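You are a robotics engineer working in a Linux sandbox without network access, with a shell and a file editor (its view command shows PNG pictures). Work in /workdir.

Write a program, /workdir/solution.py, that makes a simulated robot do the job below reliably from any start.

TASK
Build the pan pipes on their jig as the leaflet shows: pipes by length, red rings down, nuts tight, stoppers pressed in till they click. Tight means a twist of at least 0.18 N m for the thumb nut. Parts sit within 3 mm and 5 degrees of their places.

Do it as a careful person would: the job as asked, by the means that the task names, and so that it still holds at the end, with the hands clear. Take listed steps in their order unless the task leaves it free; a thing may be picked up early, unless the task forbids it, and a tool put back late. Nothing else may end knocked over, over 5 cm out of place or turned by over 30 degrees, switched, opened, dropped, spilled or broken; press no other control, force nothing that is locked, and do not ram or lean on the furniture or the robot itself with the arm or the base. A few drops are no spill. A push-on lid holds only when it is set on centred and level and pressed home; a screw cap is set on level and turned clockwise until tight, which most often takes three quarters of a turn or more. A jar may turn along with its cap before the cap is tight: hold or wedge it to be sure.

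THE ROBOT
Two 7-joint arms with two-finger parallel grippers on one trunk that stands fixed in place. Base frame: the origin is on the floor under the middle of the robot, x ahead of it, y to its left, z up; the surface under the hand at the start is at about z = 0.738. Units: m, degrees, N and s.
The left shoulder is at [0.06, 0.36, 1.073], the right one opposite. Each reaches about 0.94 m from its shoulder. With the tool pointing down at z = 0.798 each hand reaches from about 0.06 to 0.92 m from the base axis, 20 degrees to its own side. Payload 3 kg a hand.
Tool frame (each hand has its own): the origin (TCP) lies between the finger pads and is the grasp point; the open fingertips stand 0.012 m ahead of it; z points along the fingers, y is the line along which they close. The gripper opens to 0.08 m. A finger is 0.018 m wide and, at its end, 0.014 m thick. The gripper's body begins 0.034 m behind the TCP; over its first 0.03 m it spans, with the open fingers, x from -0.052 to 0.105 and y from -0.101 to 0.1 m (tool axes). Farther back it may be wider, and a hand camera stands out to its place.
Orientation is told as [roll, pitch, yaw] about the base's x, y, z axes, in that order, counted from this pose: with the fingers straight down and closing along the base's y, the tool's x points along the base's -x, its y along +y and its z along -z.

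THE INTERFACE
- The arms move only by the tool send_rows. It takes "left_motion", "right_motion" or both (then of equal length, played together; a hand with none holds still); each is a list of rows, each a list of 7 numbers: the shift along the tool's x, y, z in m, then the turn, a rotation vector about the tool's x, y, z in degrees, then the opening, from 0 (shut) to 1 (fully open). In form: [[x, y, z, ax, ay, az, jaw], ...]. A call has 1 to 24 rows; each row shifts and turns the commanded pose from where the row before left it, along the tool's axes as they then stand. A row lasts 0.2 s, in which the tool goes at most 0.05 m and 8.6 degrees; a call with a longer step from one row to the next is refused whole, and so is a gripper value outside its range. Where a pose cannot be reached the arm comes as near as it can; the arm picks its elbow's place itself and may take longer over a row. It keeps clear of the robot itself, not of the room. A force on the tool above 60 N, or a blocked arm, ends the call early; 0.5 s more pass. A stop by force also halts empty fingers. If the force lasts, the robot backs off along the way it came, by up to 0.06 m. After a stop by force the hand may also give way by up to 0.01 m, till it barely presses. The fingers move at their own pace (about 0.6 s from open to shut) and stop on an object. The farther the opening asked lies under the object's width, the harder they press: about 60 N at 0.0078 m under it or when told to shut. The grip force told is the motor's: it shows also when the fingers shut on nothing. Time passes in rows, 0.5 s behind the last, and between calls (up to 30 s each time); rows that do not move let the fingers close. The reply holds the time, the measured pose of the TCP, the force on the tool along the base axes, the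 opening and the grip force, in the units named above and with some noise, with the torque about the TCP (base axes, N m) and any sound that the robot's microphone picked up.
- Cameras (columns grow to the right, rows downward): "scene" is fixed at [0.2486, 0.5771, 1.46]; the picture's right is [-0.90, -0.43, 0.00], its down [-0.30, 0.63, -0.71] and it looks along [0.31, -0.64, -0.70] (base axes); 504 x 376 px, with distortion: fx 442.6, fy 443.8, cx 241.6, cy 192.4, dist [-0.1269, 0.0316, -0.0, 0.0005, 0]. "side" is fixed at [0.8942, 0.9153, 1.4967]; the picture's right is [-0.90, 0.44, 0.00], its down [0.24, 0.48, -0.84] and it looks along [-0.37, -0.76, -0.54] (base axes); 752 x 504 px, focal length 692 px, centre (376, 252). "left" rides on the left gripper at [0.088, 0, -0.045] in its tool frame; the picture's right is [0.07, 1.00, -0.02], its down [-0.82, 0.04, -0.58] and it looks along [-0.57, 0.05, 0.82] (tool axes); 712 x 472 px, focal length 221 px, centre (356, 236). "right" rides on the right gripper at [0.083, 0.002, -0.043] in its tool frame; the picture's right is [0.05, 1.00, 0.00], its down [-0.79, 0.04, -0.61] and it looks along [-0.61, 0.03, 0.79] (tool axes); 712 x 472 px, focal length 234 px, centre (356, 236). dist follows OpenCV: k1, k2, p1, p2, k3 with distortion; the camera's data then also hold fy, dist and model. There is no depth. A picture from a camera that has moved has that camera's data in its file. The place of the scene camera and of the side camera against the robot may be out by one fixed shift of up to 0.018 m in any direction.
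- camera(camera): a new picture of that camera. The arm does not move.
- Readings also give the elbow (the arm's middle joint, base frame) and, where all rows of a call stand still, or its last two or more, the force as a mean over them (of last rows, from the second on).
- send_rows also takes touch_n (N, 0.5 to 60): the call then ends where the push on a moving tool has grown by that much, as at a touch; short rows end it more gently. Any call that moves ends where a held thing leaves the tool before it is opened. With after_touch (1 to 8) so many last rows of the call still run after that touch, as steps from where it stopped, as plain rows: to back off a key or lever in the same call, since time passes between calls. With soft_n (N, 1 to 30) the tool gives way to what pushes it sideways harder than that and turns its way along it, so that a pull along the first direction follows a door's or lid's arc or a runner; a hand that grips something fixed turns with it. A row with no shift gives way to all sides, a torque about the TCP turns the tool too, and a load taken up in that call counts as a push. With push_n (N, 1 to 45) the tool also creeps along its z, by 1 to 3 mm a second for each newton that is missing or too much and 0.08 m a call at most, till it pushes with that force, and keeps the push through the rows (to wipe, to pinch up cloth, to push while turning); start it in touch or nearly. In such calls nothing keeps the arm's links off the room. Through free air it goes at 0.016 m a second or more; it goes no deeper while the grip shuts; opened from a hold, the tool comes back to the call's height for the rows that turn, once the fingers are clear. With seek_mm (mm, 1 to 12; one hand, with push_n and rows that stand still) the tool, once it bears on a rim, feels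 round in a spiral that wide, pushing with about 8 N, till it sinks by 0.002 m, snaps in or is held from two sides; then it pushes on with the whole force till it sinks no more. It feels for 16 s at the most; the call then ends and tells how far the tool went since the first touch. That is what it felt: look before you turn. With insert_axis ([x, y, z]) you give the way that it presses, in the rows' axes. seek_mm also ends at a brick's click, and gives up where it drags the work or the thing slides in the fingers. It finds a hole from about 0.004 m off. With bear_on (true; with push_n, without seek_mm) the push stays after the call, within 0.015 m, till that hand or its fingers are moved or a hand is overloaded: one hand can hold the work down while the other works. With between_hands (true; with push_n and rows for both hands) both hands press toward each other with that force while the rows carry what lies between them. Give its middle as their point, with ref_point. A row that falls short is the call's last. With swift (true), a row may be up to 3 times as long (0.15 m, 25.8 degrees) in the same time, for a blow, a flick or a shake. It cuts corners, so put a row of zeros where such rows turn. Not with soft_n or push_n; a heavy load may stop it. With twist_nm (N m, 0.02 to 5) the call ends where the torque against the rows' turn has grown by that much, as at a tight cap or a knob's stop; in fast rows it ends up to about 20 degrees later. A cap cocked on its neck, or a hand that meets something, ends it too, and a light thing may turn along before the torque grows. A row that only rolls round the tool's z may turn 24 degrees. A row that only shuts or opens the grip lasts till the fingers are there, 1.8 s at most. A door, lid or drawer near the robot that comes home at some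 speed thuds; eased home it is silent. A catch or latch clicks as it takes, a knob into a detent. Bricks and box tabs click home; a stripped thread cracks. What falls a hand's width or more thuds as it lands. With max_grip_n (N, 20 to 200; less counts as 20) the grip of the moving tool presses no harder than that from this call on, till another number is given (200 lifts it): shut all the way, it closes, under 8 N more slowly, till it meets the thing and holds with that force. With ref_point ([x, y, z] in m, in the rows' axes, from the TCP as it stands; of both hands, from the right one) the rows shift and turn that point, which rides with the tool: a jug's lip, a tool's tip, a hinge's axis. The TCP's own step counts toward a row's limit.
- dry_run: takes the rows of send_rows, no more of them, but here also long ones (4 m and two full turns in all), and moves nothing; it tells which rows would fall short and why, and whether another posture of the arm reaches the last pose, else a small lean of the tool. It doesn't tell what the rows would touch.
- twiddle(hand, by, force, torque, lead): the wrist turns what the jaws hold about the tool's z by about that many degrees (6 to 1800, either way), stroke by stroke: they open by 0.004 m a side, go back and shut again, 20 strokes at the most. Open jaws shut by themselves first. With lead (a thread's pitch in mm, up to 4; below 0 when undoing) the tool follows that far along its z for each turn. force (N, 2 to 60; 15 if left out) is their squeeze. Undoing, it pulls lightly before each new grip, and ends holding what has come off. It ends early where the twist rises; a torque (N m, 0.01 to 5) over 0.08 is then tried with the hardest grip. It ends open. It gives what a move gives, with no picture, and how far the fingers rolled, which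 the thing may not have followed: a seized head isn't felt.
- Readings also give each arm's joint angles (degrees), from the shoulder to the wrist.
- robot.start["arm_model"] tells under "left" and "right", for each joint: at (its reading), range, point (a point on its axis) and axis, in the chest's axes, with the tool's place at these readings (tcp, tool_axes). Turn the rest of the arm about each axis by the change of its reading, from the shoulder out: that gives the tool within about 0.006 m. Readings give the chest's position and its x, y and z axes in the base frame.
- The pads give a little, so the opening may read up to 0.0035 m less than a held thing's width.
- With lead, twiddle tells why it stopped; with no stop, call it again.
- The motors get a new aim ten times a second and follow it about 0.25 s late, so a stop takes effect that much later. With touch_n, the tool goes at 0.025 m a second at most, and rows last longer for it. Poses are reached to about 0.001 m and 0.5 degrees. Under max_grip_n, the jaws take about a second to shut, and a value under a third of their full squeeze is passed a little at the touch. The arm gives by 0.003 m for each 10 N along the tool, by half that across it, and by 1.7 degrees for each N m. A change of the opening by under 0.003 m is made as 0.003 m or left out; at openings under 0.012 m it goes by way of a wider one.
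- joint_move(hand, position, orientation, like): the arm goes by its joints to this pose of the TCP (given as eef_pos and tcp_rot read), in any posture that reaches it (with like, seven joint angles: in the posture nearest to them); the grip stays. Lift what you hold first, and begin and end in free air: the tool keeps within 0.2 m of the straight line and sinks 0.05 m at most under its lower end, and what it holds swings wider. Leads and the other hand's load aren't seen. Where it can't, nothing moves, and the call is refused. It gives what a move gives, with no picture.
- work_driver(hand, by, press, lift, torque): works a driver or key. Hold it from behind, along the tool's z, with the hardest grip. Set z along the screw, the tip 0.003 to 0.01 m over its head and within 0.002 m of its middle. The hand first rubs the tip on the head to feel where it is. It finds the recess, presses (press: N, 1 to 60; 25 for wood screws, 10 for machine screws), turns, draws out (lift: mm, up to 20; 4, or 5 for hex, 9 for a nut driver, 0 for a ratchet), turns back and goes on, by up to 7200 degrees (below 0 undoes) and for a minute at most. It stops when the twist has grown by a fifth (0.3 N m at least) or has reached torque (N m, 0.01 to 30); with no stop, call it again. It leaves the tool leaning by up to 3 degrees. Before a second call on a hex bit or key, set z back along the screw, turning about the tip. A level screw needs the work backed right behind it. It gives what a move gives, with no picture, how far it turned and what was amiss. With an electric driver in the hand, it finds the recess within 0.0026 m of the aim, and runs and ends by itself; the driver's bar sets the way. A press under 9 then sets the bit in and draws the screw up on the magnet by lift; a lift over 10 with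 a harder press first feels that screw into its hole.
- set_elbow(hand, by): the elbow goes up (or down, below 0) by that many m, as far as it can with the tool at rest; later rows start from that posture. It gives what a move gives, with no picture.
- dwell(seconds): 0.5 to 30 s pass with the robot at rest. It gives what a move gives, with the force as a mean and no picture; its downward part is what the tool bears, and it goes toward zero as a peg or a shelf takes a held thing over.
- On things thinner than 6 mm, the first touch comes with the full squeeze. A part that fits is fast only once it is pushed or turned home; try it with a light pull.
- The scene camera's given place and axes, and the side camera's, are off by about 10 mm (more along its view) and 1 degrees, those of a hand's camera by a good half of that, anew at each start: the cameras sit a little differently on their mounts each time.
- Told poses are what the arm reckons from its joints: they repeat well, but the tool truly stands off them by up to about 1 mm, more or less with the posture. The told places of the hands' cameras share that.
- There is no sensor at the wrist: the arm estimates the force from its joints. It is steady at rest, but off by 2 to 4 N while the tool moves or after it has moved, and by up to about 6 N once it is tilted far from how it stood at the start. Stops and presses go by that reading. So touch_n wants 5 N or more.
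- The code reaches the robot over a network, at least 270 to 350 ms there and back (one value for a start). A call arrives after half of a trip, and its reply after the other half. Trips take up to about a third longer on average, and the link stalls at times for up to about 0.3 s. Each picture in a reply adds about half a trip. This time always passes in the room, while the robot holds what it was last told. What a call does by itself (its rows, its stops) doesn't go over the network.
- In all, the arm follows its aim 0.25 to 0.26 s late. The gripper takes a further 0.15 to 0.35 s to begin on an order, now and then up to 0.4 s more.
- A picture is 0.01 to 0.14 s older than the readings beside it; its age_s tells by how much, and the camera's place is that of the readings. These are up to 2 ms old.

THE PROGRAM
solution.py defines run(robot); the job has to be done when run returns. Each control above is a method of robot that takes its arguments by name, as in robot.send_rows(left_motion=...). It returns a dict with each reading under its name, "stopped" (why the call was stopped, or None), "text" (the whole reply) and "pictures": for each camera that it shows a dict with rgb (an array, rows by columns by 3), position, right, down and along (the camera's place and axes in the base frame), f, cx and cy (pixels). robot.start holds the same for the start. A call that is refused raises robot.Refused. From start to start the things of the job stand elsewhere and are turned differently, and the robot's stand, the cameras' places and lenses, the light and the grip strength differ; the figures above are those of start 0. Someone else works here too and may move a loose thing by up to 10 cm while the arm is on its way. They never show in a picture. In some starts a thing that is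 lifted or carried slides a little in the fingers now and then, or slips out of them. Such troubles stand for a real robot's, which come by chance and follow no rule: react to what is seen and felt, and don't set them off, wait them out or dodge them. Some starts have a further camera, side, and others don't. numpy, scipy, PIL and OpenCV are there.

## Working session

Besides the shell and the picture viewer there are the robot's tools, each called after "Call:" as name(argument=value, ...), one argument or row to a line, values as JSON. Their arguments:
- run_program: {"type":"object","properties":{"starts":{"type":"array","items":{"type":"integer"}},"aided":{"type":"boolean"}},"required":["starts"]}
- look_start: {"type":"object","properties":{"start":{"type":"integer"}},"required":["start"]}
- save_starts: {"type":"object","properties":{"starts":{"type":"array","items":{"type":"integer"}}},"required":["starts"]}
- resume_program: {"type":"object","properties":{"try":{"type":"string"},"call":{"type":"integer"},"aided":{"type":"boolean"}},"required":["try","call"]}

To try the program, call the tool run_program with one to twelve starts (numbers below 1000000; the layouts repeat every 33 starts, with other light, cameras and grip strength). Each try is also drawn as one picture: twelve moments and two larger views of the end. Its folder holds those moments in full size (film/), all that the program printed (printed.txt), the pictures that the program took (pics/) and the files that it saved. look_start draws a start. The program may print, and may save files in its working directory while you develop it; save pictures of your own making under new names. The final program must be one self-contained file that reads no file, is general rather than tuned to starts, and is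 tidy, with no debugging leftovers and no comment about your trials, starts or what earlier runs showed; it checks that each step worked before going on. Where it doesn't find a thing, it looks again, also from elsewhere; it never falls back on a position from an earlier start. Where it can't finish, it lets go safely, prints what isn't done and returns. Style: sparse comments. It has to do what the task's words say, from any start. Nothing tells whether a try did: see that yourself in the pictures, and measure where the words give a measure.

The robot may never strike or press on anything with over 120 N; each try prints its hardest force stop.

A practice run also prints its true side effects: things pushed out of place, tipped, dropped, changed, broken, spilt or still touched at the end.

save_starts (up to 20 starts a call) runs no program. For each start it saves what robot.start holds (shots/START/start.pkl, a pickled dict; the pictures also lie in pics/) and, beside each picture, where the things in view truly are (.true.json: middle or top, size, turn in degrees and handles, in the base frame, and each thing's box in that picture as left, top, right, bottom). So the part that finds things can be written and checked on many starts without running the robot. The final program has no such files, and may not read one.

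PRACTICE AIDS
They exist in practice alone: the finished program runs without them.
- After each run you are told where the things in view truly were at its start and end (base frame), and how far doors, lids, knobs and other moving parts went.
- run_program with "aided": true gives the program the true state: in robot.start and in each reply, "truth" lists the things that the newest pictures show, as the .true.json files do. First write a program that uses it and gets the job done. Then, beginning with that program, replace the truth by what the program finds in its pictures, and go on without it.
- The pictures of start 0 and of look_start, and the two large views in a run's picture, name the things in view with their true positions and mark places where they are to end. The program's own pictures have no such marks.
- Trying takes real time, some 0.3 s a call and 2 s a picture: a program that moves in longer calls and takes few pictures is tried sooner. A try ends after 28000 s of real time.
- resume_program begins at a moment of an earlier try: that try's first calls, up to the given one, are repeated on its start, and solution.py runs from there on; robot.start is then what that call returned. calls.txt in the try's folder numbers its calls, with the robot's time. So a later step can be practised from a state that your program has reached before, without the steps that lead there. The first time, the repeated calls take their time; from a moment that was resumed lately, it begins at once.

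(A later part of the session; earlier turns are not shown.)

```bash
cd /workdir; cat src/f_job.py
```

```text
# x, z: the place on the jig; lead: how far above it the part meets the work; short: how far above it the part may stop.
Seat = namedtuple('Seat', 'name kind x z lead short')
BAND_TOP = POCKET_FLOOR + COLLAR_TOP + BAND_THICK
BAND_SEATS = [Seat('post band', 'post band', 0, POCKET_FLOOR, POCKET_TOP - POCKET_FLOOR, 3.3),
              Seat('plain band', 'plain band', 0, BAND_TOP - BAND_THICK, POST_TOP - COLLAR_TOP, 3.3)]
NUT_SEATS = [Seat(name, 'nut', x, BAND_TOP, POCKET_FLOOR + POST_TOP - BAND_TOP, 8.5)
             for name, x in (('right nut', -POST_X), ('left nut', POST_X))]
PIPE_SEATS = [Seat(kind, kind, x, JIG_TOP, BAND_TOP - JIG_TOP, 9) for kind, x in zip(PIPES, HOLES_X)]
STOPPER_SEATS = [Seat(f'stopper of {kind}', 'stopper', x, JIG_TOP + PIPES[kind] - SHANK, SHANK, 7)
                 for kind, x in zip(PIPES, HOLES_X)]
TIGHT = .18
GRIP_FORCE = {'band': 50, 'nut': 28, 'pipe': 28, 'stopper': 38}
# Where a camera looks at first: x toward its own side, y, distance, yaw and pitch.
TOUR = ((20, 0, 260, 0, 30), (20, 0, 240, 0, -5), (20, 0, 240, 50, 5), (20, 0, 210, -50, 30), (0, 0, 220, -100, 0),
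        (190, -110, 360, 0, 30), (310, -110, 360, 0, 30), (260, -20, 360, 0, 30))
# Where a laden hand looks at the seat from: toward the seat, sideways and up.
LOOKOUTS = (0, 55, 60), (0, 50, 100), (0, 25, 70), (0, 55, 5), (0, 0, 35)
BAND_LOOKOUTS = (-70, 80, 10), (-20, 80, 10), (0, 0, 50)
# Where a part is tried in turn, along and across the camera's view, when it lands on the rim of its seat.
PECKS = (0, 0), (0, 0), (1, 0), (-1, 0), (0, .8), (0, -.8), (2, 0), (-2, 0), (3.2, 0), (-3.2, 0)


def eye_over(point, distance, yaw=0., pitch=30.):
    """The tool pose whose camera looks at the point."""
    return tool(point, yaw, pitch) @ pose(np.multiply([.59, 0, -.81], distance) - [85, 0, -44])


def aligned(arm, goal, target):
    """The tool pose near the goal that puts the arm's load on the target."""
    turn = heading((inv(target) @ goal @ arm.grasp)[:3, 0])
    return target @ pose(yaw=round(turn / 180) * 180 if family(arm.load.kind) == 'band' else turn) @ inv(arm.grasp)


class Job:
    def __init__(self, robot):
        self.arms = [Arm(robot, side) for side in ('right', 'left')]
        self.bench = self.planner = self.origin = self.vanished = None
        self.parts = {}

    def find_rings(self, arm):
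        for spot in ((600, -120), (560, 60), (500, -260), (680, -200), (450, 0)):
            arm.move(arm.within_reach(tool([*spot, 1110], 0, 30)), rest=2)
            view = arm.look()
            for row in find_rows(*view.discs(pose([580, 0, 755]), (330, 480), (6.2, 0, -1), (12.5, 1, 1)), RINGS_X, 1):
                return Thing('rings', row @ pose(-10 * UP))
        raise Trouble('the work is nowhere to be seen')

    def tour(self, arm, rings):
        """Calibrates the arm's camera on the row of rings and returns the views that show its half of the mat."""
        views, sightings = [], []
        for x, y, distance, yaw, pitch in TOUR:
            goal = eye_over(rings.world([x * arm.sign, y, 0]), distance, yaw * arm.sign, pitch)
            high = rings.T[2, 3] + (190 if views and x < 100 else 280)
            arm.follow(through(arm.aim, *map(arm.within_reach, (at_level(arm.aim, high), at_level(goal, high), goal))), 80, 3)
            views.append(arm.look())
            if len(views) == 1:
                mat = rings.world(list(itertools.product(range(-200, 201, 10), range(-50, 51, 10), [0])))
                arm.camera.gain = 128 / np.median(sample(views[0].rgb, views[0].project(mat[views[0].shows(mat)])), 0)
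                fit([rings], views, (7, 7, 3, 0, 0, 1))
                centre_rings(rings, views)
            if sighting := sight_rings(views[-1], rings, 7):
                sightings.append(sighting)
                error = calibrate(sightings, rings)
        arm.move(parking(rings, arm))
        if len(sightings) < 5 or error > 1:
            arm.camera = Camera()
            raise Trouble(f'the {arm.side} camera could not be calibrated')
        return [views[0], views[3], *views[-3:]]

    def locate(self):
        for arm in self.arms:
            arm.move(at_level(arm.aim, 1110))
        self.arms[1].move(tool([420, 420, 1110]))
        rings = self.find_rings(self.arms[0])
        views = [view for arm in self.arms for view in self.tour(arm, rings)]
        centre_rings(rings, views)
        fit([rings], views, (1, 1, 1, 0, 0, .3, .5))
        self.bench = Bench(rings)
        self.planner = Planner(self.bench, self.arms)
        self.follow_work(views[:2])
        self.bench.search(views)
        self.vanished = rings.middle

    def park(self, arm):
        spot = parking(self.bench.rings, arm)
        if apart(spot, arm.aim, 5, 5):
            arm.follow(self.planner.room(arm).route(spot, arm.gap))

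    def travel(self, arm, goal, opening=None, ignore=()):
        self.park(self.planner.partner(arm))
        arm.follow(self.planner.room(arm, *ignore).route(goal, max(arm.gap, opening or 0)), opening, rest=2)

    def look_at(self, point, distance):
        goal = eye_over(point, distance)
        arm = min(self.arms, key=lambda arm: norm(arm.within_reach(goal) - goal) + norm(arm.aim - goal) / 5)
        self.travel(arm, arm.within_reach(goal), 80)
        return arm.look()

    def survey(self, near):
        """Looks over the mat, beginning near that point, until nothing is missing."""
        spots = [(x, -90, 0) for x in (-330, -210, -70, 70, 210, 330)] + [(x, 70, 0) for x in (-280, -100, 100, 280)]
        spots = self.bench.rings.world(spots) + self.planner.whim * self.planner.random.normal(size=3) * [2, 2, 0]
        views = []
        for spot in sorted(spots, key=lambda spot: norm(spot - near)):
            if self.bench.missing:
                with suppress(NoWay):
                    views.append(self.look_at(spot, 350))
                    self.bench.search(views, 1)

    def observe(self, arm):
        view = arm.look()
        for thing in self.bench.check(view):
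            self.vanished = thing.middle
        if self.vanished is not None:
            self.bench.search([view])
        return view

    def follow_work(self, views):
        if not (self.bench.follow_work(views) or self.bench.find_work(views[0]) and self.bench.follow_work(views)):
            raise Trouble('the jig is not where it was')

    def follow_load(self, arm):
        """Takes a view and measures in it how the load lies in the fingers: about as it was taken, or slid."""
        view, load, frame = arm.look(), arm.load, pose(arm.T[:3, 3], angles(arm.T)[0])
        free = (0, 1, 1, 0, 0, 0) if load.kind == 'stopper' else 1
        trials = [self.bench.make(load.kind, load.T) for _ in range(2)]
        scores = [fit([trial], [view], np.multiply(spread, free), self.bench.things, frame, 3)
                  for trial, spread in zip(trials, ((.6, .4, .6, .3, 1, .3), (3, .4, 4, .3, 6, .3)))]
        if max(scores) < .7 * Bench.SURE[family(load.kind)]:
            raise Trouble(f'the {load.kind} is not held as planned')
        seen = trials[int(scores[1] > 1.1 * scores[0])]
        if load.kind not in PIPES or self.bench.follow_tip(seen, view, frame[:3, 3]):
            load.T, arm.grasp = seen.T, inv(arm.T) @ seen.T
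        view.carried.append(self.bench.make(load.kind, load.T))
        return view

    def pick(self, move):
        """Takes the thing, unless a closer look calls for a new plan."""
        arm, thing, bench = move.arm, move.thing, self.bench
        planned, clear, views = thing.T @ move.hold, 38 if thing.kind in PIPES else 26, []
        for lift in (115, clear):
            self.travel(arm, shifted(thing.T @ move.hold, UP * lift), move.opening, [thing])
            views.append(self.observe(arm))
            if self.vanished is not None or apart(planned, thing.T @ move.hold, 4, 12):
                return False
        fit([thing], views, np.maximum(doubt_of(thing, .7), (0, 0, .7, 0, 0, 0)), bench.things)
        grip = thing.T @ move.hold
        arm.settle(shifted(grip, UP * (clear - 4)))
        if arm.descend(grip) > 2.5:
            raise Trouble(f'the fingers were stopped on the way to the {thing.kind}')
        arm.jaws(0, 2, max_grip_n=GRIP_FORCE[family(thing.kind)])
        if abs(arm.gap - move.width + 1) > (3 if move.rest is None else 9):
            arm.jaws(move.opening)
            raise Trouble(f'the grip missed the {thing.kind}')
        arm.load, arm.grasp = thing, pose((inv(arm.T) @ grip)[:3, 3] * [1, 0, 1]) @ inv(move.hold)
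        self.origin = thing.T
        bench.loose.remove(thing)
        bench.held.append(thing)
        arm.rise(clear)
        return True

    def let_go(self, arm, place, among):
        thing, arm.load = arm.load, None
        thing.T = place
        self.bench.held.remove(thing)
        among.append(thing)
        arm.jaws(arm.gap + 6.5, 1)
        arm.rise(32)

    def put_down(self, arm, goal, target, place):
        """Sets the load down in the target pose, from which it settles in the given place."""
        for _ in range(2):
            self.travel(arm, shifted(goal, UP * (32 if arm.load.kind in PIPES else 14)))
            self.follow_load(arm)
            goal = aligned(arm, goal, target)
        arm.move(at_level(goal, arm.aim[2, 3]))
        if arm.descend(goal, 3) > 4:
            raise Trouble(f'something is in the way under the {arm.load.kind}')
        self.let_go(arm, place, self.bench.loose)

    def host(self, seat):
        if seat.kind == 'stopper':
            return [self.parts[PIPE_SEATS[STOPPER_SEATS.index(seat)]]]
        return [self.parts[BAND_SEATS[0]]] if seat.kind == 'nut' else []

    def target(self, seat):
        jig = self.bench.jig
        at = jig.world([seat.x, 0, seat.z])
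        for host in self.host(seat):
            at = host.world([seat.x, 0, seat.z - POCKET_FLOOR] if seat.kind == 'nut' else UP * (host.height - SHANK))
        return pose(at, heading(jig.T[:3, 0]))

    def lookout(self, arm, above):
        """A pose beside the given one from which the load does not hide its seat."""
        level, room, found = pose(yaw=angles(above)[0]), self.planner.room(arm), [(np.inf, above)]
        for rank, (back, side, lift) in enumerate(BAND_LOOKOUTS if family(arm.load.kind) == 'band' else LOOKOUTS):
            poses = np.array([shifted(above, apply(level, [back, side * sign, lift])) for sign in (1, -1)])
            if best := self.planner.choose(room, poses, arm.gap):
                found.append((best[0] + 6 * rank, best[1]))
        return cheapest(found)[1]

    def sight(self, arm, goal, seat):
        """Measures the load and its seat from two places, and returns the tool pose that joins them."""
        views = []
        for first in (True, False):
            above = shifted(goal, UP * (seat.lead + 9))
            self.travel(arm, self.lookout(arm, above) if first else above, ignore=[] if first else self.host(seat))
            views.append(self.follow_load(arm))
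            if seat.kind != 'stopper':
                self.follow_work(views)
            for host in [] if first else self.host(seat):
                self.bench.follow_top(host, seat.x * (seat.kind == 'nut'), views)
            goal = aligned(arm, goal, self.target(seat))
        return goal

    def insert(self, arm, goal, seat):
        """Lowers the load and tells whether it has gone into its seat; if not, it is lifted clear again."""
        arm.settle(shifted(goal, UP * (seat.lead + 4)))
        left = arm.descend(goal, 4)
        if seat.kind == 'stopper' and 4 < left < seat.lead:
            left = arm.descend(goal, 6, (14,))
        if family(seat.kind) == 'band':
            if left > 2:
                arm.rub(3)
                arm.descend(goal, 4)
            self.follow_load(arm)
            left = max(arm.height_over(goal), arm.load.world([[POST_X, 0, 0], [-POST_X, 0, 0]])[:, 2].max()
                       - self.target(seat)[2, 3] - 1)
        if left >= seat.short:
            arm.rise(goal[2, 3] + seat.lead + 9 - arm.aim[2, 3])
        return left < seat.short

    def build_in(self, move, seat):
        arm, goal = move.arm, move.goal
        for x, y in PECKS:
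            goal = self.sight(arm, goal, seat)
            if apart(goal, move.goal, np.inf, 25):
                raise Trouble(f'the {seat.kind} has turned in the fingers')
            if self.insert(arm, shifted(goal, apply(pose(yaw=angles(goal)[0]), [x, y, 0])), seat):
                self.parts[seat] = move.thing
                return self.let_go(arm, self.target(seat), self.bench.built)
        raise Trouble(f'the {seat.kind} does not go in')

    def confirm(self, seat, view):
        """A part that is not seen on its seat is looked for; if it turns up elsewhere, its step has failed."""
        bench, thing = self.bench, self.parts[seat]
        if not bench.is_seated(thing, view):
            bench.built.remove(self.parts.pop(seat))
            self.survey(thing.middle)
            if any(other.kind == thing.kind and norm(other.middle - thing.middle) > 8 for other in bench.loose):
                raise Trouble(f'the {seat.kind} did not stay in its place')
            bench.loose = [other for other in bench.loose if other.kind != thing.kind]
            bench.built.append(thing)
            self.parts[seat] = thing

    def give_up(self, seat):
        """The fingers have found the seat empty, so its part has to be looked for."""
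        self.vanished = self.parts[seat].middle
        self.bench.built.remove(self.parts.pop(seat))
        raise Trouble(f'the {seat.kind} did not stay in its place')

    def mount(self, seat):
        """Brings a part to the seat, if need be by way of a rest on the mat, and returns the arm that did it."""
        for _ in range(10):
            if self.vanished is not None or all(thing.kind != seat.kind for thing in self.bench.loose):
                self.survey(self.bench.rings.middle if self.vanished is None else self.vanished)
                self.vanished = None
            move = self.planner.plan(seat.kind, self.target(seat), *self.host(seat))
            if not move:
                raise Trouble(f'no {seat.kind} is within reach')
            if not self.pick(move):
                self.planner.whim += 1.5
            elif move.rest is None:
                self.build_in(move, seat)
                return move.arm
            else:
                self.put_down(move.arm, move.goal, move.goal @ inv(move.hold), move.rest)
        raise Trouble(f'the {seat.kind} could not be taken')

    def tighten(self, seat):
        at = self.target(seat)[:3, 3] + 16.5 * UP
        arm, (yaw, stroke) = max(((arm, self.planner.sweep(arm, at)) for arm in self.arms),
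                                 key=lambda pair: pair[1][1] - norm(pair[0].aim[:3, 3] - at) / 20)
        if stroke < 60:
            raise Trouble('there is no room to turn the nut')
        opening, torques = 24.6 * self.bench.scale + 7, [0, 0]
        self.travel(arm, tool(at + 35 * UP, yaw), opening)
        self.follow_work([arm.look()])
        at = self.target(seat)[:3, 3] + 16.5 * UP
        arm.settle(tool(at + 18 * UP, yaw))
        if arm.descend(tool(at, yaw)) > 3:
            raise Trouble('the fingers do not get round the nut')
        for turned in range(0, 4200, stroke):
            arm.move(tool(at, yaw), rest=0)
            arm.jaws(0, max_grip_n=GRIP_FORCE['nut'])
            if arm.gap < 12:
                self.give_up(seat)
            if abs(arm.gap - 23.5 * self.bench.scale) > 3:
                raise Trouble('the grip missed the nut')
            stopped = arm.roll(stroke, 23.5 if turned + stroke < 1500 else 12, twist_nm=.24)
            arm.jaws(opening)
            arm.roll(20 - (yaw - angles(arm.aim)[0] + 20) % 360, 23.5)
            for _ in range(4 * stopped):  # the torque reading is only good at rest
                torques = sorted([*torques, arm.wrench(12)])
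                if torques[-1] > 1.65 * TIGHT or torques[-3] > 1.15 * TIGHT:
                    return arm.rise(35)
        raise Trouble('the nut does not get tight')

    def press(self, seat):
        """Presses the stopper home with the shut fingertips, unless it has clicked already."""
        if any(arm.snapped for arm in self.arms):
            return
        poses = shifted(self.target(seat) @ ALL_ROUND @ DOWNWARD, UP * (STOPPER_HEIGHT * self.bench.scale + 12.3))
        best = cheapest((*choice, arm) for arm in self.arms
                        if (choice := self.planner.choose(self.planner.room(arm, self.parts[seat]), poses, 0, 100)))
        if not best:
            raise Trouble('the stopper is out of reach')
        _, home, arm = best
        self.travel(arm, shifted(home, 16 * UP), 0)
        arm.settle(shifted(home, 12 * UP), 1.5)
        arm.descend(home, 2)
        left = arm.push(home[2, 3] - 6) - home[2, 3]
        if left < -6:
            self.give_up(seat)
        if left > 3 and not arm.snapped:
            raise Trouble('the stopper does not go home')

    def fit_part(self, seat):
        if seat not in self.parts:
            for arm in self.arms:
                arm.snapped = False
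            arm = self.mount(seat)
            if not self.host(seat):
                self.confirm(seat, arm.look())
        if seat.kind == 'nut':
            self.tighten(seat)
        if seat.kind == 'stopper':
            self.press(seat)

    def recover(self):
        """Brings both hands clear and empty; what one still holds goes back where it came from."""
        for arm in self.arms:
            load, arm.load = arm.load, None
            arm.send([], rest=4)
            arm.aim = arm.T
            if load and arm.gap < 8:
                self.bench.held.remove(load)
                self.vanished = load.middle
            else:
                arm.load = load
            if not arm.load and arm.opening < 2 < arm.gap:
                arm.jaws(arm.gap + 7)
            if arm.aim[2, 3] < 1060:
                arm.rise(60 if arm.load else 30)
            if arm.load:
                self.put_down(arm, self.origin @ inv(arm.grasp), self.origin, self.origin)

    def release(self):
        """Sets what a hand still holds down right under it."""
        for arm in self.arms:
            if arm.load:
                arm.descend(at_level(arm.aim, self.bench.mat))
                self.let_go(arm, arm.load.T, self.bench.loose)

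    def withdraw(self):
        for arm in sorted(self.arms, key=lambda arm: arm.aim[2, 3]):
            self.park(arm)

    def steps(self):
        yield 'find the work', self.locate
        for seat in BAND_SEATS + NUT_SEATS + PIPE_SEATS + STOPPER_SEATS:
            yield f'fit the {seat.name}', partial(self.fit_part, seat)
        yield 'bring the hands clear', self.withdraw

    def attempt(self, name, step, errors):
        for failures in range(6):
            try:
                if self.planner:
                    self.planner.whim = 4. * max(failures - 1, 0)
                if failures:
                    self.recover()
                step()
                return True
            except errors as error:
                print(f'{name}: {error}')
        return False


def run(robot):
    job, errors = Job(robot), (Trouble, robot.Refused)
    steps = list(job.steps())
    while steps and job.attempt(*steps[0], errors):
        steps.pop(0)
    if steps:
        for step in (job.recover, job.release, job.withdraw) if job.planner else ():
            with suppress(*errors):
                step()
        print('Not done:', '; '.join(name for name, _ in steps[:-1] or steps))
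    else:
        print('The pan pipes are built.')
```

```bash
cd /workdir; cat src/e_plan.py; cat src/c_bench.py
```

```text
# hold: the tool's pose on the thing; builds: whether the thing can be built in when it is held so.
Style = namedtuple('Style', 'cost hold width builds')
Move = namedtuple('Move', 'cost arm thing hold width opening goal rest')
ALL_ROUND = np.array([pose(yaw=yaw) for yaw in range(0, 360, 15)])


@lru_cache
def styles(kind, scale, standing):
    """The ways to take a thing in that stance, best first."""
    name, top, found = family(kind), Thing(kind, np.eye(4)).height * scale, []
    if name == 'band':
        for x, z in itertools.product((0, 23, -23, 46, -46), (8, 10.5, 13.6)):
            found.append(Style(abs(x) / 8 + z / 2 - 4, tool([x, 0, z]), 28.6 * scale, True))
    elif name == 'nut':
        found.append(Style(0, tool([0, 0, 14.3]), 24.6 * scale, True))
    elif name == 'pipe' and standing:
        for (pitch, cost), depth in itertools.product(((0, 0), (-18, 2), (35, 8)), (15, 5)):
            found.append(Style(cost + 5 - depth / 3, tool([0, 0, top - depth], 0, pitch), 16.8 * scale, True))
    elif name == 'pipe':
        for depth in (14, 22):
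            found.append(Style(0, tool([-8, 0, top - depth], 0, -45), 16.8 * scale, False))
        for share, yaw in itertools.product((.5, .35, .65), (0, 180)):
            found.append(Style(abs(share - .5) * 20, pose(pitch=-90) @ tool([top * share, 0, 5.6], yaw), 16.8 * scale, False))
    elif standing > 0:
        for pitch in (0, -15):
            found.append(Style(-pitch / 2, tool([0, 0, 10.2 * scale + 13.4 - pitch / 9], 0, pitch), 16.6 * scale, True))
    elif standing < 0:
        found.append(Style(0, pose(pitch=180) @ tool([0, 0, 16 - STOPPER_HEIGHT * scale], 0, -20), 16.6 * scale, False))
    else:
        for pitch in (-48, -43):
            found.append(Style(0, tool([-8, 0, SHANK * scale + 9], 0, pitch), 16.6 * scale, True))
        for yaw, x, z, pitch in itertools.product(range(0, 360, 15), (0, -3, 3, -6, 6), (5.2, 14.4), (0, -12, -23)):
            level = pose(pitch=-93) @ pose([14 * scale, 0, 0], yaw)
            across = apply(inv(level), surface_points(kind) * scale)[:, 1]
            cost = abs(x) + 3 * (z - 5.2) - pitch / 5 + abs(wrap(2 * yaw)) / 60 + abs(wrap(4 * yaw)) / 25
            hold = level @ tool([x, (across.max() + across.min()) / 2, z - pitch / 9], 0, pitch)
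            found.append(Style(cost, hold, np.ptp(across) + 1.2, False))
    return sorted(found, key=lambda style: style.cost)


def cheapest(options):
    return min(filter(None, options), key=lambda option: option[0], default=None)


class Room:
    """The obstacles for one arm, as points."""

    def __init__(self, bench, arm, parked, ignore=()):
        self.bench, self.arm, self.laden = bench, arm, arm.load and arm.load not in ignore
        clouds = [thing.cloud(1.8 if thing.kind in PIPES and thing in bench.loose and stance(thing) else 1)
                  for thing in bench.things if thing not in [*ignore, arm.load]]
        edge = [(x, y, 0) for x in range(-400, 401, 6) for y in (113, 107, 101, 95, 80, 60)]
        other_arm = parked[:3, 3] + list(itertools.product(range(-245, 116, 45), range(-120, 121, 40), range(-225, 361, 45)))
        self.points = np.vstack(clouds + [bench.rings.world(edge), other_arm])
        heights = range(0, 241, 20)
        self.bounds = bench.rings.world([(x, -255, z) for x in range(-480, 481, 20) for z in heights]
                                        + [(x, y, z) for x in (480, -480) for y in range(-255, 150, 20) for z in heights])

    def gaps(self, poses, opening, points):
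        """For each pose in turn, how far the hand, its load and the wrist stay from the points, up to 20."""
        bodies = [hand_thing(np.eye(4), opening)]
        if self.laden:
            bodies.append(Thing(self.arm.load.kind, self.arm.grasp, self.arm.load.scale))
        for T, _, wrist, hinge in zip(poses, *self.arm.posture(poses)):
            offsets = points[points[:, 2] > wrist[2] - 150] - wrist
            found = [norm(offsets - np.outer(np.clip(offsets @ hinge, -70, 70), hinge), axis=1) - 60, [20]]
            for body in bodies:
                low, high = body.extents(T)
                near = points[((points > low.min(0) - 20) & (points < high.max(0) + 20)).all(1)]
                near = near[((near[:, None] > low - 20) & (near[:, None] < high + 20)).all(2).any(1)]
                found.append(body.distance(apply(inv(T), near)))
            yield np.concatenate(found).min()

    def costs(self, poses, opening):
        """How tight each pose is for the hand and the arm; infinite where it cannot be taken."""
        hand, slack = hand_thing(np.eye(4), opening), self.arm.posture(poses)[0]
        fair = (slack > 0) & [hand.extents(T)[0][:, 2].min() > self.bench.ground(T[:3, 3]) - 1 for T in poses]
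        costs = np.full(len(poses), np.inf)
        if fair.any():
            gaps, bounds = (np.array(list(self.gaps(poses[fair], opening, p))) for p in (self.points, self.bounds))
            raised = self.arm.posture(shifted(poses[fair], 90 * UP))[0]
            costs[fair] = (np.where(gaps > .3, 20 / (1 + np.abs(gaps)), np.inf) + 2 * np.maximum(10 - bounds, 0)
                           + 30 / (2 + slack[fair]) + np.maximum(2 - raised, 0))
        return costs

    def route(self, goal, opening):
        """Up, across and down, as low and as straight as the obstacles and the arm allow."""
        start, arm = self.arm.aim, self.arm
        side = np.cross(UP, unit(goal[:3, 3] - start[:3, 3] + [1e-3, 0, 0]))
        at_start, at_goal = self.gaps([start, goal], opening, self.points)
        least_slack = min(0, *arm.posture([start, goal])[0]) - 3
        rises = *range(0, 261, 20), -30, -60, -90, -120
        for margin, bend, rise, long_way in itertools.product((15, 8, 4), (0, 70, -70, 140, -140), rises, (False, True)):
            high = max(start[2, 3], goal[2, 3]) + rise
            a, b = arm.raised(start, high), arm.raised(goal, high)
            across = [a] + between(a, b, 14 if bend else 30, 4 if bend else 8.2, long_way)
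            across = [shifted(T, unit(side) * bend * np.sin(share))
                      for T, share in zip(across, np.linspace(0, np.pi, len(across)))]
            places = np.array(across)[:, :3, 3]
            needs = np.minimum(margin, at_goal - 1 + .3 * norm(places - b[:3, 3], axis=1))
            if margin < 8:
                needs = np.minimum(needs, at_start - 1 + .2 * norm(places - a[:3, 3], axis=1))
            if (arm.posture(across)[0].min() > least_slack and norm(np.diff(places, axis=0), axis=1).max() < 49
                    and all(gap > need for gap, need in zip(self.gaps(across, opening, self.points), needs))):
                up = between(start, a, 30) + [a] if apart(start, a, 1, 1) else []
                down = [b] + between(b, goal, 25) if apart(goal, b, 1, 1) else [goal]
                return up + across[1:-1] + between(across[-2], b, 12) + down
        raise NoWay(f'no free way for the {arm.side} arm')


class Planner:
    def __init__(self, bench, arms):
        self.bench, self.arms = bench, arms
        self.random, self.whim, self.chosen = np.random.default_rng(0), 0., {}

    def partner(self, arm):
        return next(other for other in self.arms if other is not arm)

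    def room(self, arm, *ignore):
        return Room(self.bench, arm, parking(self.bench.rings, self.partner(arm)), ignore)

    def choose(self, room, poses, opening, stride=np.inf):
        """The cheapest of the poses that close level and point down, with its cost; after a failure the choice varies."""
        poses = poses[(np.abs(poses[:, 2, 1]) < .06) & (poses[:, 2, 2] < -.6)]
        if not len(poses):
            return None
        turns = np.abs(wrap(heading(poses[:, :2, 1].T) - heading(room.arm.aim[:3, 1])))
        costs = (room.costs(poses, opening) + turns / 90 + 3 * np.abs(poses[:, 2, 0])
                 + norm(poses[:, :3, 3] - room.arm.aim[:3, 3], axis=1) / stride + self.whim * self.random.random(len(poses)))
        return (costs.min(), poses[costs.argmin()]) if np.isfinite(costs.min()) else None

    def recall(self, room, poses, opening):
        key = room.arm, poses.tobytes(), opening
        if key not in self.chosen:
            self.chosen[key] = self.choose(room, poses, opening)
        return self.chosen[key]

    def sweep(self, arm, at, *ignore):
        """The yaw from which the hand can turn farthest clockwise about that point, and how far."""
        room, yaws = self.room(arm, *self.bench.built, *ignore), np.arange(0, 360, 10)
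        poses = np.array([tool(at, yaw) for yaw in yaws])
        free = (arm.posture(poses)[0] > 0) & (np.array(list(room.gaps(poses, 34, room.points))) > 3)
        runs = [np.argmin([*np.roll(free[::-1], i + 1), False]) * 10 - 10 for i in range(len(yaws))]
        stroke = min(max(runs) // 30 * 30, 210)
        return yaws[np.argmax(runs)] - (max(runs) - stroke) / 2, stroke

    def picks(self, room, poses, width):
        for extra, cost in ((3.5, 8), (6, 3), (12, 0)):
            best = self.recall(room, poses, width + extra)
            if not best:
                return
            yield best[0] + cost, best[1], width + extra

    def carry(self, things, target, building, ignore=()):
        """The best way for one arm to take one of the things to the target pose."""
        best = None
        for thing, arm in itertools.product(things, self.arms):
            room = self.room(arm, thing, *ignore)
            turns = ALL_ROUND[::12] if family(thing.kind) == 'band' else ALL_ROUND
            for style in styles(thing.kind, thing.scale, stance(thing)):
                if best and best.cost < style.cost + 4:
                    break
                holds = turns @ style.hold
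                pick = (style.builds or not building) and cheapest(self.picks(room, thing.T @ holds, style.width))
                if building and thing.kind in PIPES:  # from the left, the longer pipes would hide its tip
                    holds = holds[holds[:, 1, 1] > -.8]
                goal = pick and self.recall(room, target @ holds, style.width + 5)
                if goal and building and thing.kind == 'nut':
                    yaw, stroke = self.sweep(arm, goal[1][:3, 3], *ignore)
                    goal = stroke >= 60 and (900 / stroke, tool(goal[1][:3, 3], yaw))
                if goal:
                    cost = style.cost + pick[0] + goal[0] + self.whim * self.random.random()
                    move = Move(cost, arm, thing, inv(thing.T) @ pick[1], style.width, pick[2], goal[1],
                                None if building else target)
                    best = cheapest([best, move])
        return best

    def rests(self, thing, flat):
        """Copies of the thing on free spots of the mat, lying or standing."""
        bench = self.bench
        if family(thing.kind) == 'band':
            poses = [pose([x, y, 7.6]) for x in (0, -60, 60, -165, 165) for y in (75, 65, 85)]
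        else:
            poses = [pose([x, y, 8.1 * flat], yaw, flat * (93 if thing.kind == 'stopper' else 90))
                     @ pose(-UP * flat * thing.height / 2)
                     for x in (0, -110, 110, -165, 165, -220, 220) for y in (45, 65)
                     for yaw in (range(0, 360, 30) if flat else [0])]
        others = np.vstack([other.cloud() for other in bench.things if other is not thing or thing.radius < 30])
        others = others[others[:, 2] > bench.mat + (9 if family(thing.kind) == 'band' else 0)]
        rests = [bench.make(thing.kind, bench.rings.T @ T) for T in poses]
        return [rest for rest in rests
                if rest.distance(others[norm(others - rest.middle, axis=1) < rest.radius + 20]).min(initial=20) > 16]

    def detour(self, things, seat, ignore):
        """A move that puts one of the things, which all lie alike, down where it can be taken anew and built in."""
        thing = things[0]
        onward = [move for rest in self.rests(thing, thing.kind == 'stopper' and stance(thing) < 1)
                  if (move := self.carry([rest], seat, True, [thing, *ignore]))]
        onward.sort(key=lambda move: move.cost)
        tipped = pose([-8.5, 0, 6], pitch=22) @ pose(-6 * UP) if stance(thing) < 0 else np.eye(4)
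        for later in onward[:12]:
            if move := self.carry(things, later.thing.T @ tipped, False):
                return move._replace(rest=later.thing.T)
        if onward and thing.kind in PIPES and not stance(thing):
            for rest in self.rests(thing, True):
                if self.carry([rest], onward[0].thing.T, False, [thing]) and (move := self.carry(things, rest.T, False)):
                    return move

    def clearing(self, things, seat):
        """A move that takes a loose pipe out of the way to the things or their seat."""
        def nearness(other):
            return norm((np.array([seat[:3, 3]] + [thing.middle for thing in things]) - other.middle)[:, :2], axis=1).min()

        pipes = [t for t in self.bench.loose if t.kind in PIPES and t not in things and nearness(t) < 140]
        for pipe in sorted(pipes, key=lambda t: (not self.carry(things, seat, True, [t]), nearness(t))):
            for rest in self.rests(pipe, not stance(pipe)):
                if nearness(rest) > 150 and (move := self.carry([pipe], rest.T, False)):
                    return move

    def plan(self, kind, seat, *ignore):
        self.chosen.clear()
        things = [thing for thing in self.bench.loose if thing.kind == kind]
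        best = self.carry(things, seat, True, ignore)
        for _, alike in itertools.groupby(sorted(things, key=stance), stance):
            if not best or best.cost > 30:
                best = cheapest([best, self.detour(list(alike), seat, ignore)])
        return best or self.clearing(things, seat)
def family(kind):
    return 'pipe' if kind in PIPES else kind.split()[-1]


def stance(thing):
    """1 if it stands, 0 if it lies, -1 if it stands on its head."""
    return round(thing.T[2, 2] * .8)


def doubt_of(thing, shift):
    if family(thing.kind) == 'band':
        return shift, shift, 2, 0, 1, shift / 3
    if not stance(thing):
        return shift, shift, 0, 0, 0, shift * 110 / thing.height
    return shift, shift, 0, 0, 0, 0


class Bench:
    """What is known of the work. The tray's x runs to the robot's left and its y toward the robot."""
    SURE = {'band': .36, 'nut': .52, 'pipe': .38, 'stopper': .33, 'jig': .3}

    def __init__(self, rings):
        self.rings, self.scale, self.mat = rings, rings.scale, rings.T[2, 3]
        self.fixed = [rings, self.make('pegs', rings.T)]
        self.jig = self.make('jig', rings.T @ pose([0, -102.4 * self.scale, 0]))
        self.built, self.loose, self.held = [self.jig], [], []

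    def make(self, kind, T):
        return Thing(kind, T, self.scale)

    @property
    def things(self):
        return self.fixed + self.built + self.loose

    @property
    def missing(self):
        kinds = [thing.kind for thing in self.things + self.held]
        return [kind for kind, count in KIT.items() if kinds.count(kind) < count]

    def ground(self, point):
        x, y, _ = self.rings.local(point)
        if (np.abs(self.jig.local(point)[:2]) < (113, 38)).all():
            return self.mat + JIG_TOP * self.scale
        return self.mat - 10 * (abs(x) > 400 or not -200 < y < 115)

    def spot(self, view, uv, height):
        """Where a thing stands that is seen at uv, that high over its support."""
        point = view.on_level(uv, self.mat + height * self.scale)
        return view.on_level(uv, self.ground(point) + height * self.scale)

    def laid(self, kind, point, at, yaw=0., pitch=0.):
        return self.make(kind, pose(point, yaw, pitch) @ pose(-UP * at * self.scale))

    def discs(self, view, height, *rims):
        return view.discs(self.rings.T @ pose(UP * height * self.scale), (510, 270), *rims)

    def best_views(self, thing, views):
        traces = sorted((Trace([thing], view, self.things) for view in views), key=lambda trace: -trace.weight.sum())
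        return [trace.view for trace in traces if trace.share > .4][:3]

    def evidence(self, thing, views, level=0):
        return sum(Trace([thing], view, self.things).evidence(level) for view in views)

    def variants(self, thing):
        """What looks like the thing in part: a pipe of another length, a band that lies some holes farther on."""
        shifts = HOLES_X[:7] - HOLES_X[3] if family(thing.kind) == 'band' else [0]
        return [self.make(kind, thing.T @ pose([shift * self.scale, 0, 0]))
                for kind in KIT if family(kind) == family(thing.kind) for shift in shifts]

    def best_variant(self, thing, views):
        fit([thing], views, doubt_of(thing, 3), self.things)
        thing = max(self.variants(thing), key=lambda variant: self.evidence(variant, views))
        return -self.evidence(thing, views), views, [thing]

    def guess_bands(self, view, views):
        for T in find_rows(*self.discs(view, 17, (8.95 * self.scale, 0, -1)), HOLES_X * self.scale, 3):
            band = self.make('plain band', T @ pose(-UP * BAND_THICK))
            if self.is_free(band) and (best := self.best_views(band, views)):
                yield self.best_variant(band, best)

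    def guess_nuts(self, view, _):
        for point in find_discs(*self.discs(view, NUT_HEIGHT, (12 * self.scale, 1, 1), (2.7, 0, -1)), .35, 14):
            nut = self.laid('nut', self.spot(view, view.project(point), NUT_HEIGHT), NUT_HEIGHT)
            yield norm(view.eye - point), [view], [nut]

    def guess_stoppers(self, view, _):
        for uv in find_blobs(view, GREEN, self.mat, 7, 60):
            yield norm(view.eye - view.on_level(uv, self.mat)), [view], self.stopper_readings(view, uv)

    def stopper_readings(self, view, uv):
        ways = [(8, yaw, 93) for yaw in range(0, 360, 30)] + [(15.7, 0, 0), (6.6, 0, 180)]
        if self.rings.distance(self.spot(view, uv, 25.7)[None] - 20 * UP)[0] < 0:
            ways.append((25.7, 0, 0))
        return [self.laid('stopper', self.spot(view, uv, z), 15.5, yaw, pitch) for z, yaw, pitch in ways]

    def guess_lying_pipes(self, view, _):
        for uv in find_blobs(view, RED, self.mat, 4, 12):
            point, ways = self.spot(view, uv, 8.3), around(spaced(180) * np.pi)
            spokes = view.project(point + ways[:, None] * np.arange(15, 80, 5)[:, None])
            wood = sample(view.levels[2][1], spokes / 4)[..., WOOD].mean(1)
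            if wood.max() > .6:
                yield self.best_variant(self.laid('pipe 8', point, 5, heading(ways[wood.argmax()]), 90), [view])

    def guess_standing_pipes(self, view, views):
        """Mouths under which this view and another one show cane."""
        for kind in set(PIPES) & set(self.missing):
            for point in find_discs(*self.discs(view, PIPES[kind], (6.1 * self.scale, 0, -1)), .65, 30):
                axis = point - np.linspace(4, PIPES[kind] * self.scale - 12, 8)[:, None] * UP
                if len(views) > 1 and view.shows_wood(axis) and sum(other.shows_wood(axis) for other in views) > 1:
                    pipe = self.laid(kind, self.spot(view, view.project(point), PIPES[kind]), PIPES[kind])
                    best = self.best_views(pipe, views) if self.is_free(pipe) and self.evidence(pipe, [view]) > 3 else []
                    if len(best) > 1 and self.evidence(pipe, best) > 8:
                        yield self.best_variant(pipe, best)

    def is_free(self, thing):
        x, y, _ = self.rings.local(thing.middle)
        others = self.built + self.loose + [self.rings] * (thing.kind == 'nut')
        return abs(x) < 500 and -230 < y < 175 and all(
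            other.distance(thing.world(thing.solids[:, :3])).min() > 2 and thing.distance(other.middle[None])[0] > 2
            for other in others if norm(other.middle - thing.middle) < other.radius + thing.radius)

    def best_reading(self, rivals, views):
        rivals = sorted(rivals, key=lambda thing: -self.evidence(thing, views, 1))[:4]
        scores = {thing: fit([thing], views, doubt_of(thing, 2), self.things) for thing in rivals}
        best = max(rivals, key=lambda thing: self.evidence(thing, views))
        return scores[best] / self.SURE[family(best.kind)], best

    def add(self, thing):
        if thing.kind in self.missing and self.is_free(thing):
            self.loose.append(thing)

    def adopt(self, guesses):
        """Takes the best reading of each guess: the clear ones in their rank's order first, then the faint ones."""
        found = []
        for _, views, rivals in sorted(guesses, key=lambda guess: guess[0]):
            rivals = list(filter(self.is_free, rivals)) if {t.kind for t in rivals} & set(self.missing) else []
            if rivals and (views := self.best_views(rivals[0], views)):
                found.append(self.best_reading(rivals, views))
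                if found[-1][0] > 1.35:
                    self.add(found[-1][1])
        for clearness, thing in sorted(found, key=lambda pair: -pair[0]):
            if clearness > 1:
                self.add(thing)

    def search(self, views, fresh=0):
        """Looks for what is missing in the views, or in so many last ones where the others are searched already."""
        for name, guess in (('pipe', self.guess_standing_pipes), ('band', self.guess_bands), ('stopper', self.guess_stoppers),
                            ('nut', self.guess_nuts), ('pipe', self.guess_lying_pipes)):
            if name in map(family, self.missing):
                self.adopt(place for view in views[-fresh:] for place in guess(view, views))

    def check(self, view):
        """Follows the loose things that the view shows well. Forgets and returns those that are gone."""
        gone = []
        for thing in list(self.loose):
            sight = view.eye - thing.middle
            if norm(sight) > 380 or unit(sight)[2] < .7 or Trace([thing], view, self.things).share < .55:
                continue
            self.loose.remove(thing)
            seen = max((t for t in self.variants(thing) if t.kind == thing.kind), key=lambda t: self.evidence(t, [view], 1))
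            clearness, seen = self.best_reading([seen, self.make(thing.kind, thing.T)][:1 + apart(seen.T, thing.T, 1, 1)], [view])
            if thing.kind == 'stopper' and norm(sight) < 220:
                rivals = self.stopper_readings(view, view.project(seen.world([0, 0, 15.5])))
                clearness, seen = self.best_reading([seen] + rivals, [view])
            thing.T = seen.T
            (self.loose if clearness > .85 else gone).append(thing)
        return gone

    def move_work(self, motion):
        for thing in self.built:
            thing.T = motion @ thing.T

    def follow_work(self, views):
        """Fits the upper band on the jig, or else the jig, and moves the rest of the work with it."""
        mark = self.built[:3][-1]
        seen = self.make(mark.kind, mark.T)
        score = fit([seen], views, (1.5, 1.5, .7 * (mark is not self.jig), 0, 0, .5), set(self.things) - {mark}, rounds=3)
        if score > self.SURE[family(mark.kind)]:
            self.move_work(seen.T @ inv(mark.T))
            return True
        return False

    def follow_top(self, thing, x, views):
        """Measures the top of a post or of a pipe in the jig; the holes of the upper band leave both some play."""
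        radius, mouths = (PIPE_RADIUS, thing.holes) if thing.kind in PIPES else (2.8, [])
        top = Thing(thing.kind, thing.T, self.scale, (np.array([rod(x, 0, radius, (thing.height - 25, thing.height))]), mouths))
        spread = 1.2, 1.2, .7 * (thing.kind in PIPES), 0, 0, 0
        if fit([top], views, spread, set(self.things) - {thing}, rounds=3) > self.SURE['jig']:
            thing.T = top.T

    def follow_tip(self, pipe, view, pivot):
        """Tilts a held pipe about the pivot so that its red ring lies where the view shows it, if it does."""
        facing = np.radians(heading(pipe.local(view.eye)))
        ring = around(facing + 1.3 * spaced(15)) * PIPE_RADIUS + 5.3 * UP
        ring = ring[view.shows(pipe.world(ring), self.things)]
        if len(ring) < 10:
            return False
        shifts = np.array(list(itertools.product(np.arange(-12, 12, .2), np.arange(-6, 6, .2), [0])))
        redness = np.maximum(-view.features[..., 2] - .2, 0) ** 2
        scores = sample(redness, view.project(pipe.world(ring + shifts[:, None]))).mean(1)
        if scores.max() > .04:
            old, new = unit(pipe.world([5.3 * UP, 5.3 * UP + shifts[scores.argmax()]]) - pivot)
            pipe.T = twist([*pivot, *np.degrees(np.cross(old, new))]) @ pose(-pivot) @ pipe.T
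        return True

    def is_seated(self, thing, view):
        """False only if the view shows the thing's place, but not the thing."""
        seen, others = self.make(thing.kind, thing.T), set(self.things) - {thing}
        score = fit([seen], [view], (1.2, 1.2, 1.5, 0, 0, 0), others)
        return (score > .75 * self.SURE[family(thing.kind)] and norm(seen.middle - thing.middle) < 6
                or Trace([thing], view, others).share < .25)

    def find_work(self, view):
        """Searches the view for a jig that has been moved."""
        trace, shifts = Trace([self.jig], view, self.things, self.jig.T), range(-120, 121, 8)
        steps = np.array([(x, y, 0, 0, 0, yaw, 0) for x in shifts for y in shifts for yaw in range(-24, 25, 3)])
        trials = [self.make('jig', self.jig.T @ twist(step)) for step in steps[np.argsort(-trace.match(steps, 2))[:12]]]
        score, best = max(((fit([jig], [view], (5, 5, 0, 0, 0, 2)), jig) for jig in trials), key=lambda pair: pair[0])
        if score > self.SURE['jig']:
            self.move_work(best.T @ inv(self.jig.T))
        return score > self.SURE['jig']
```

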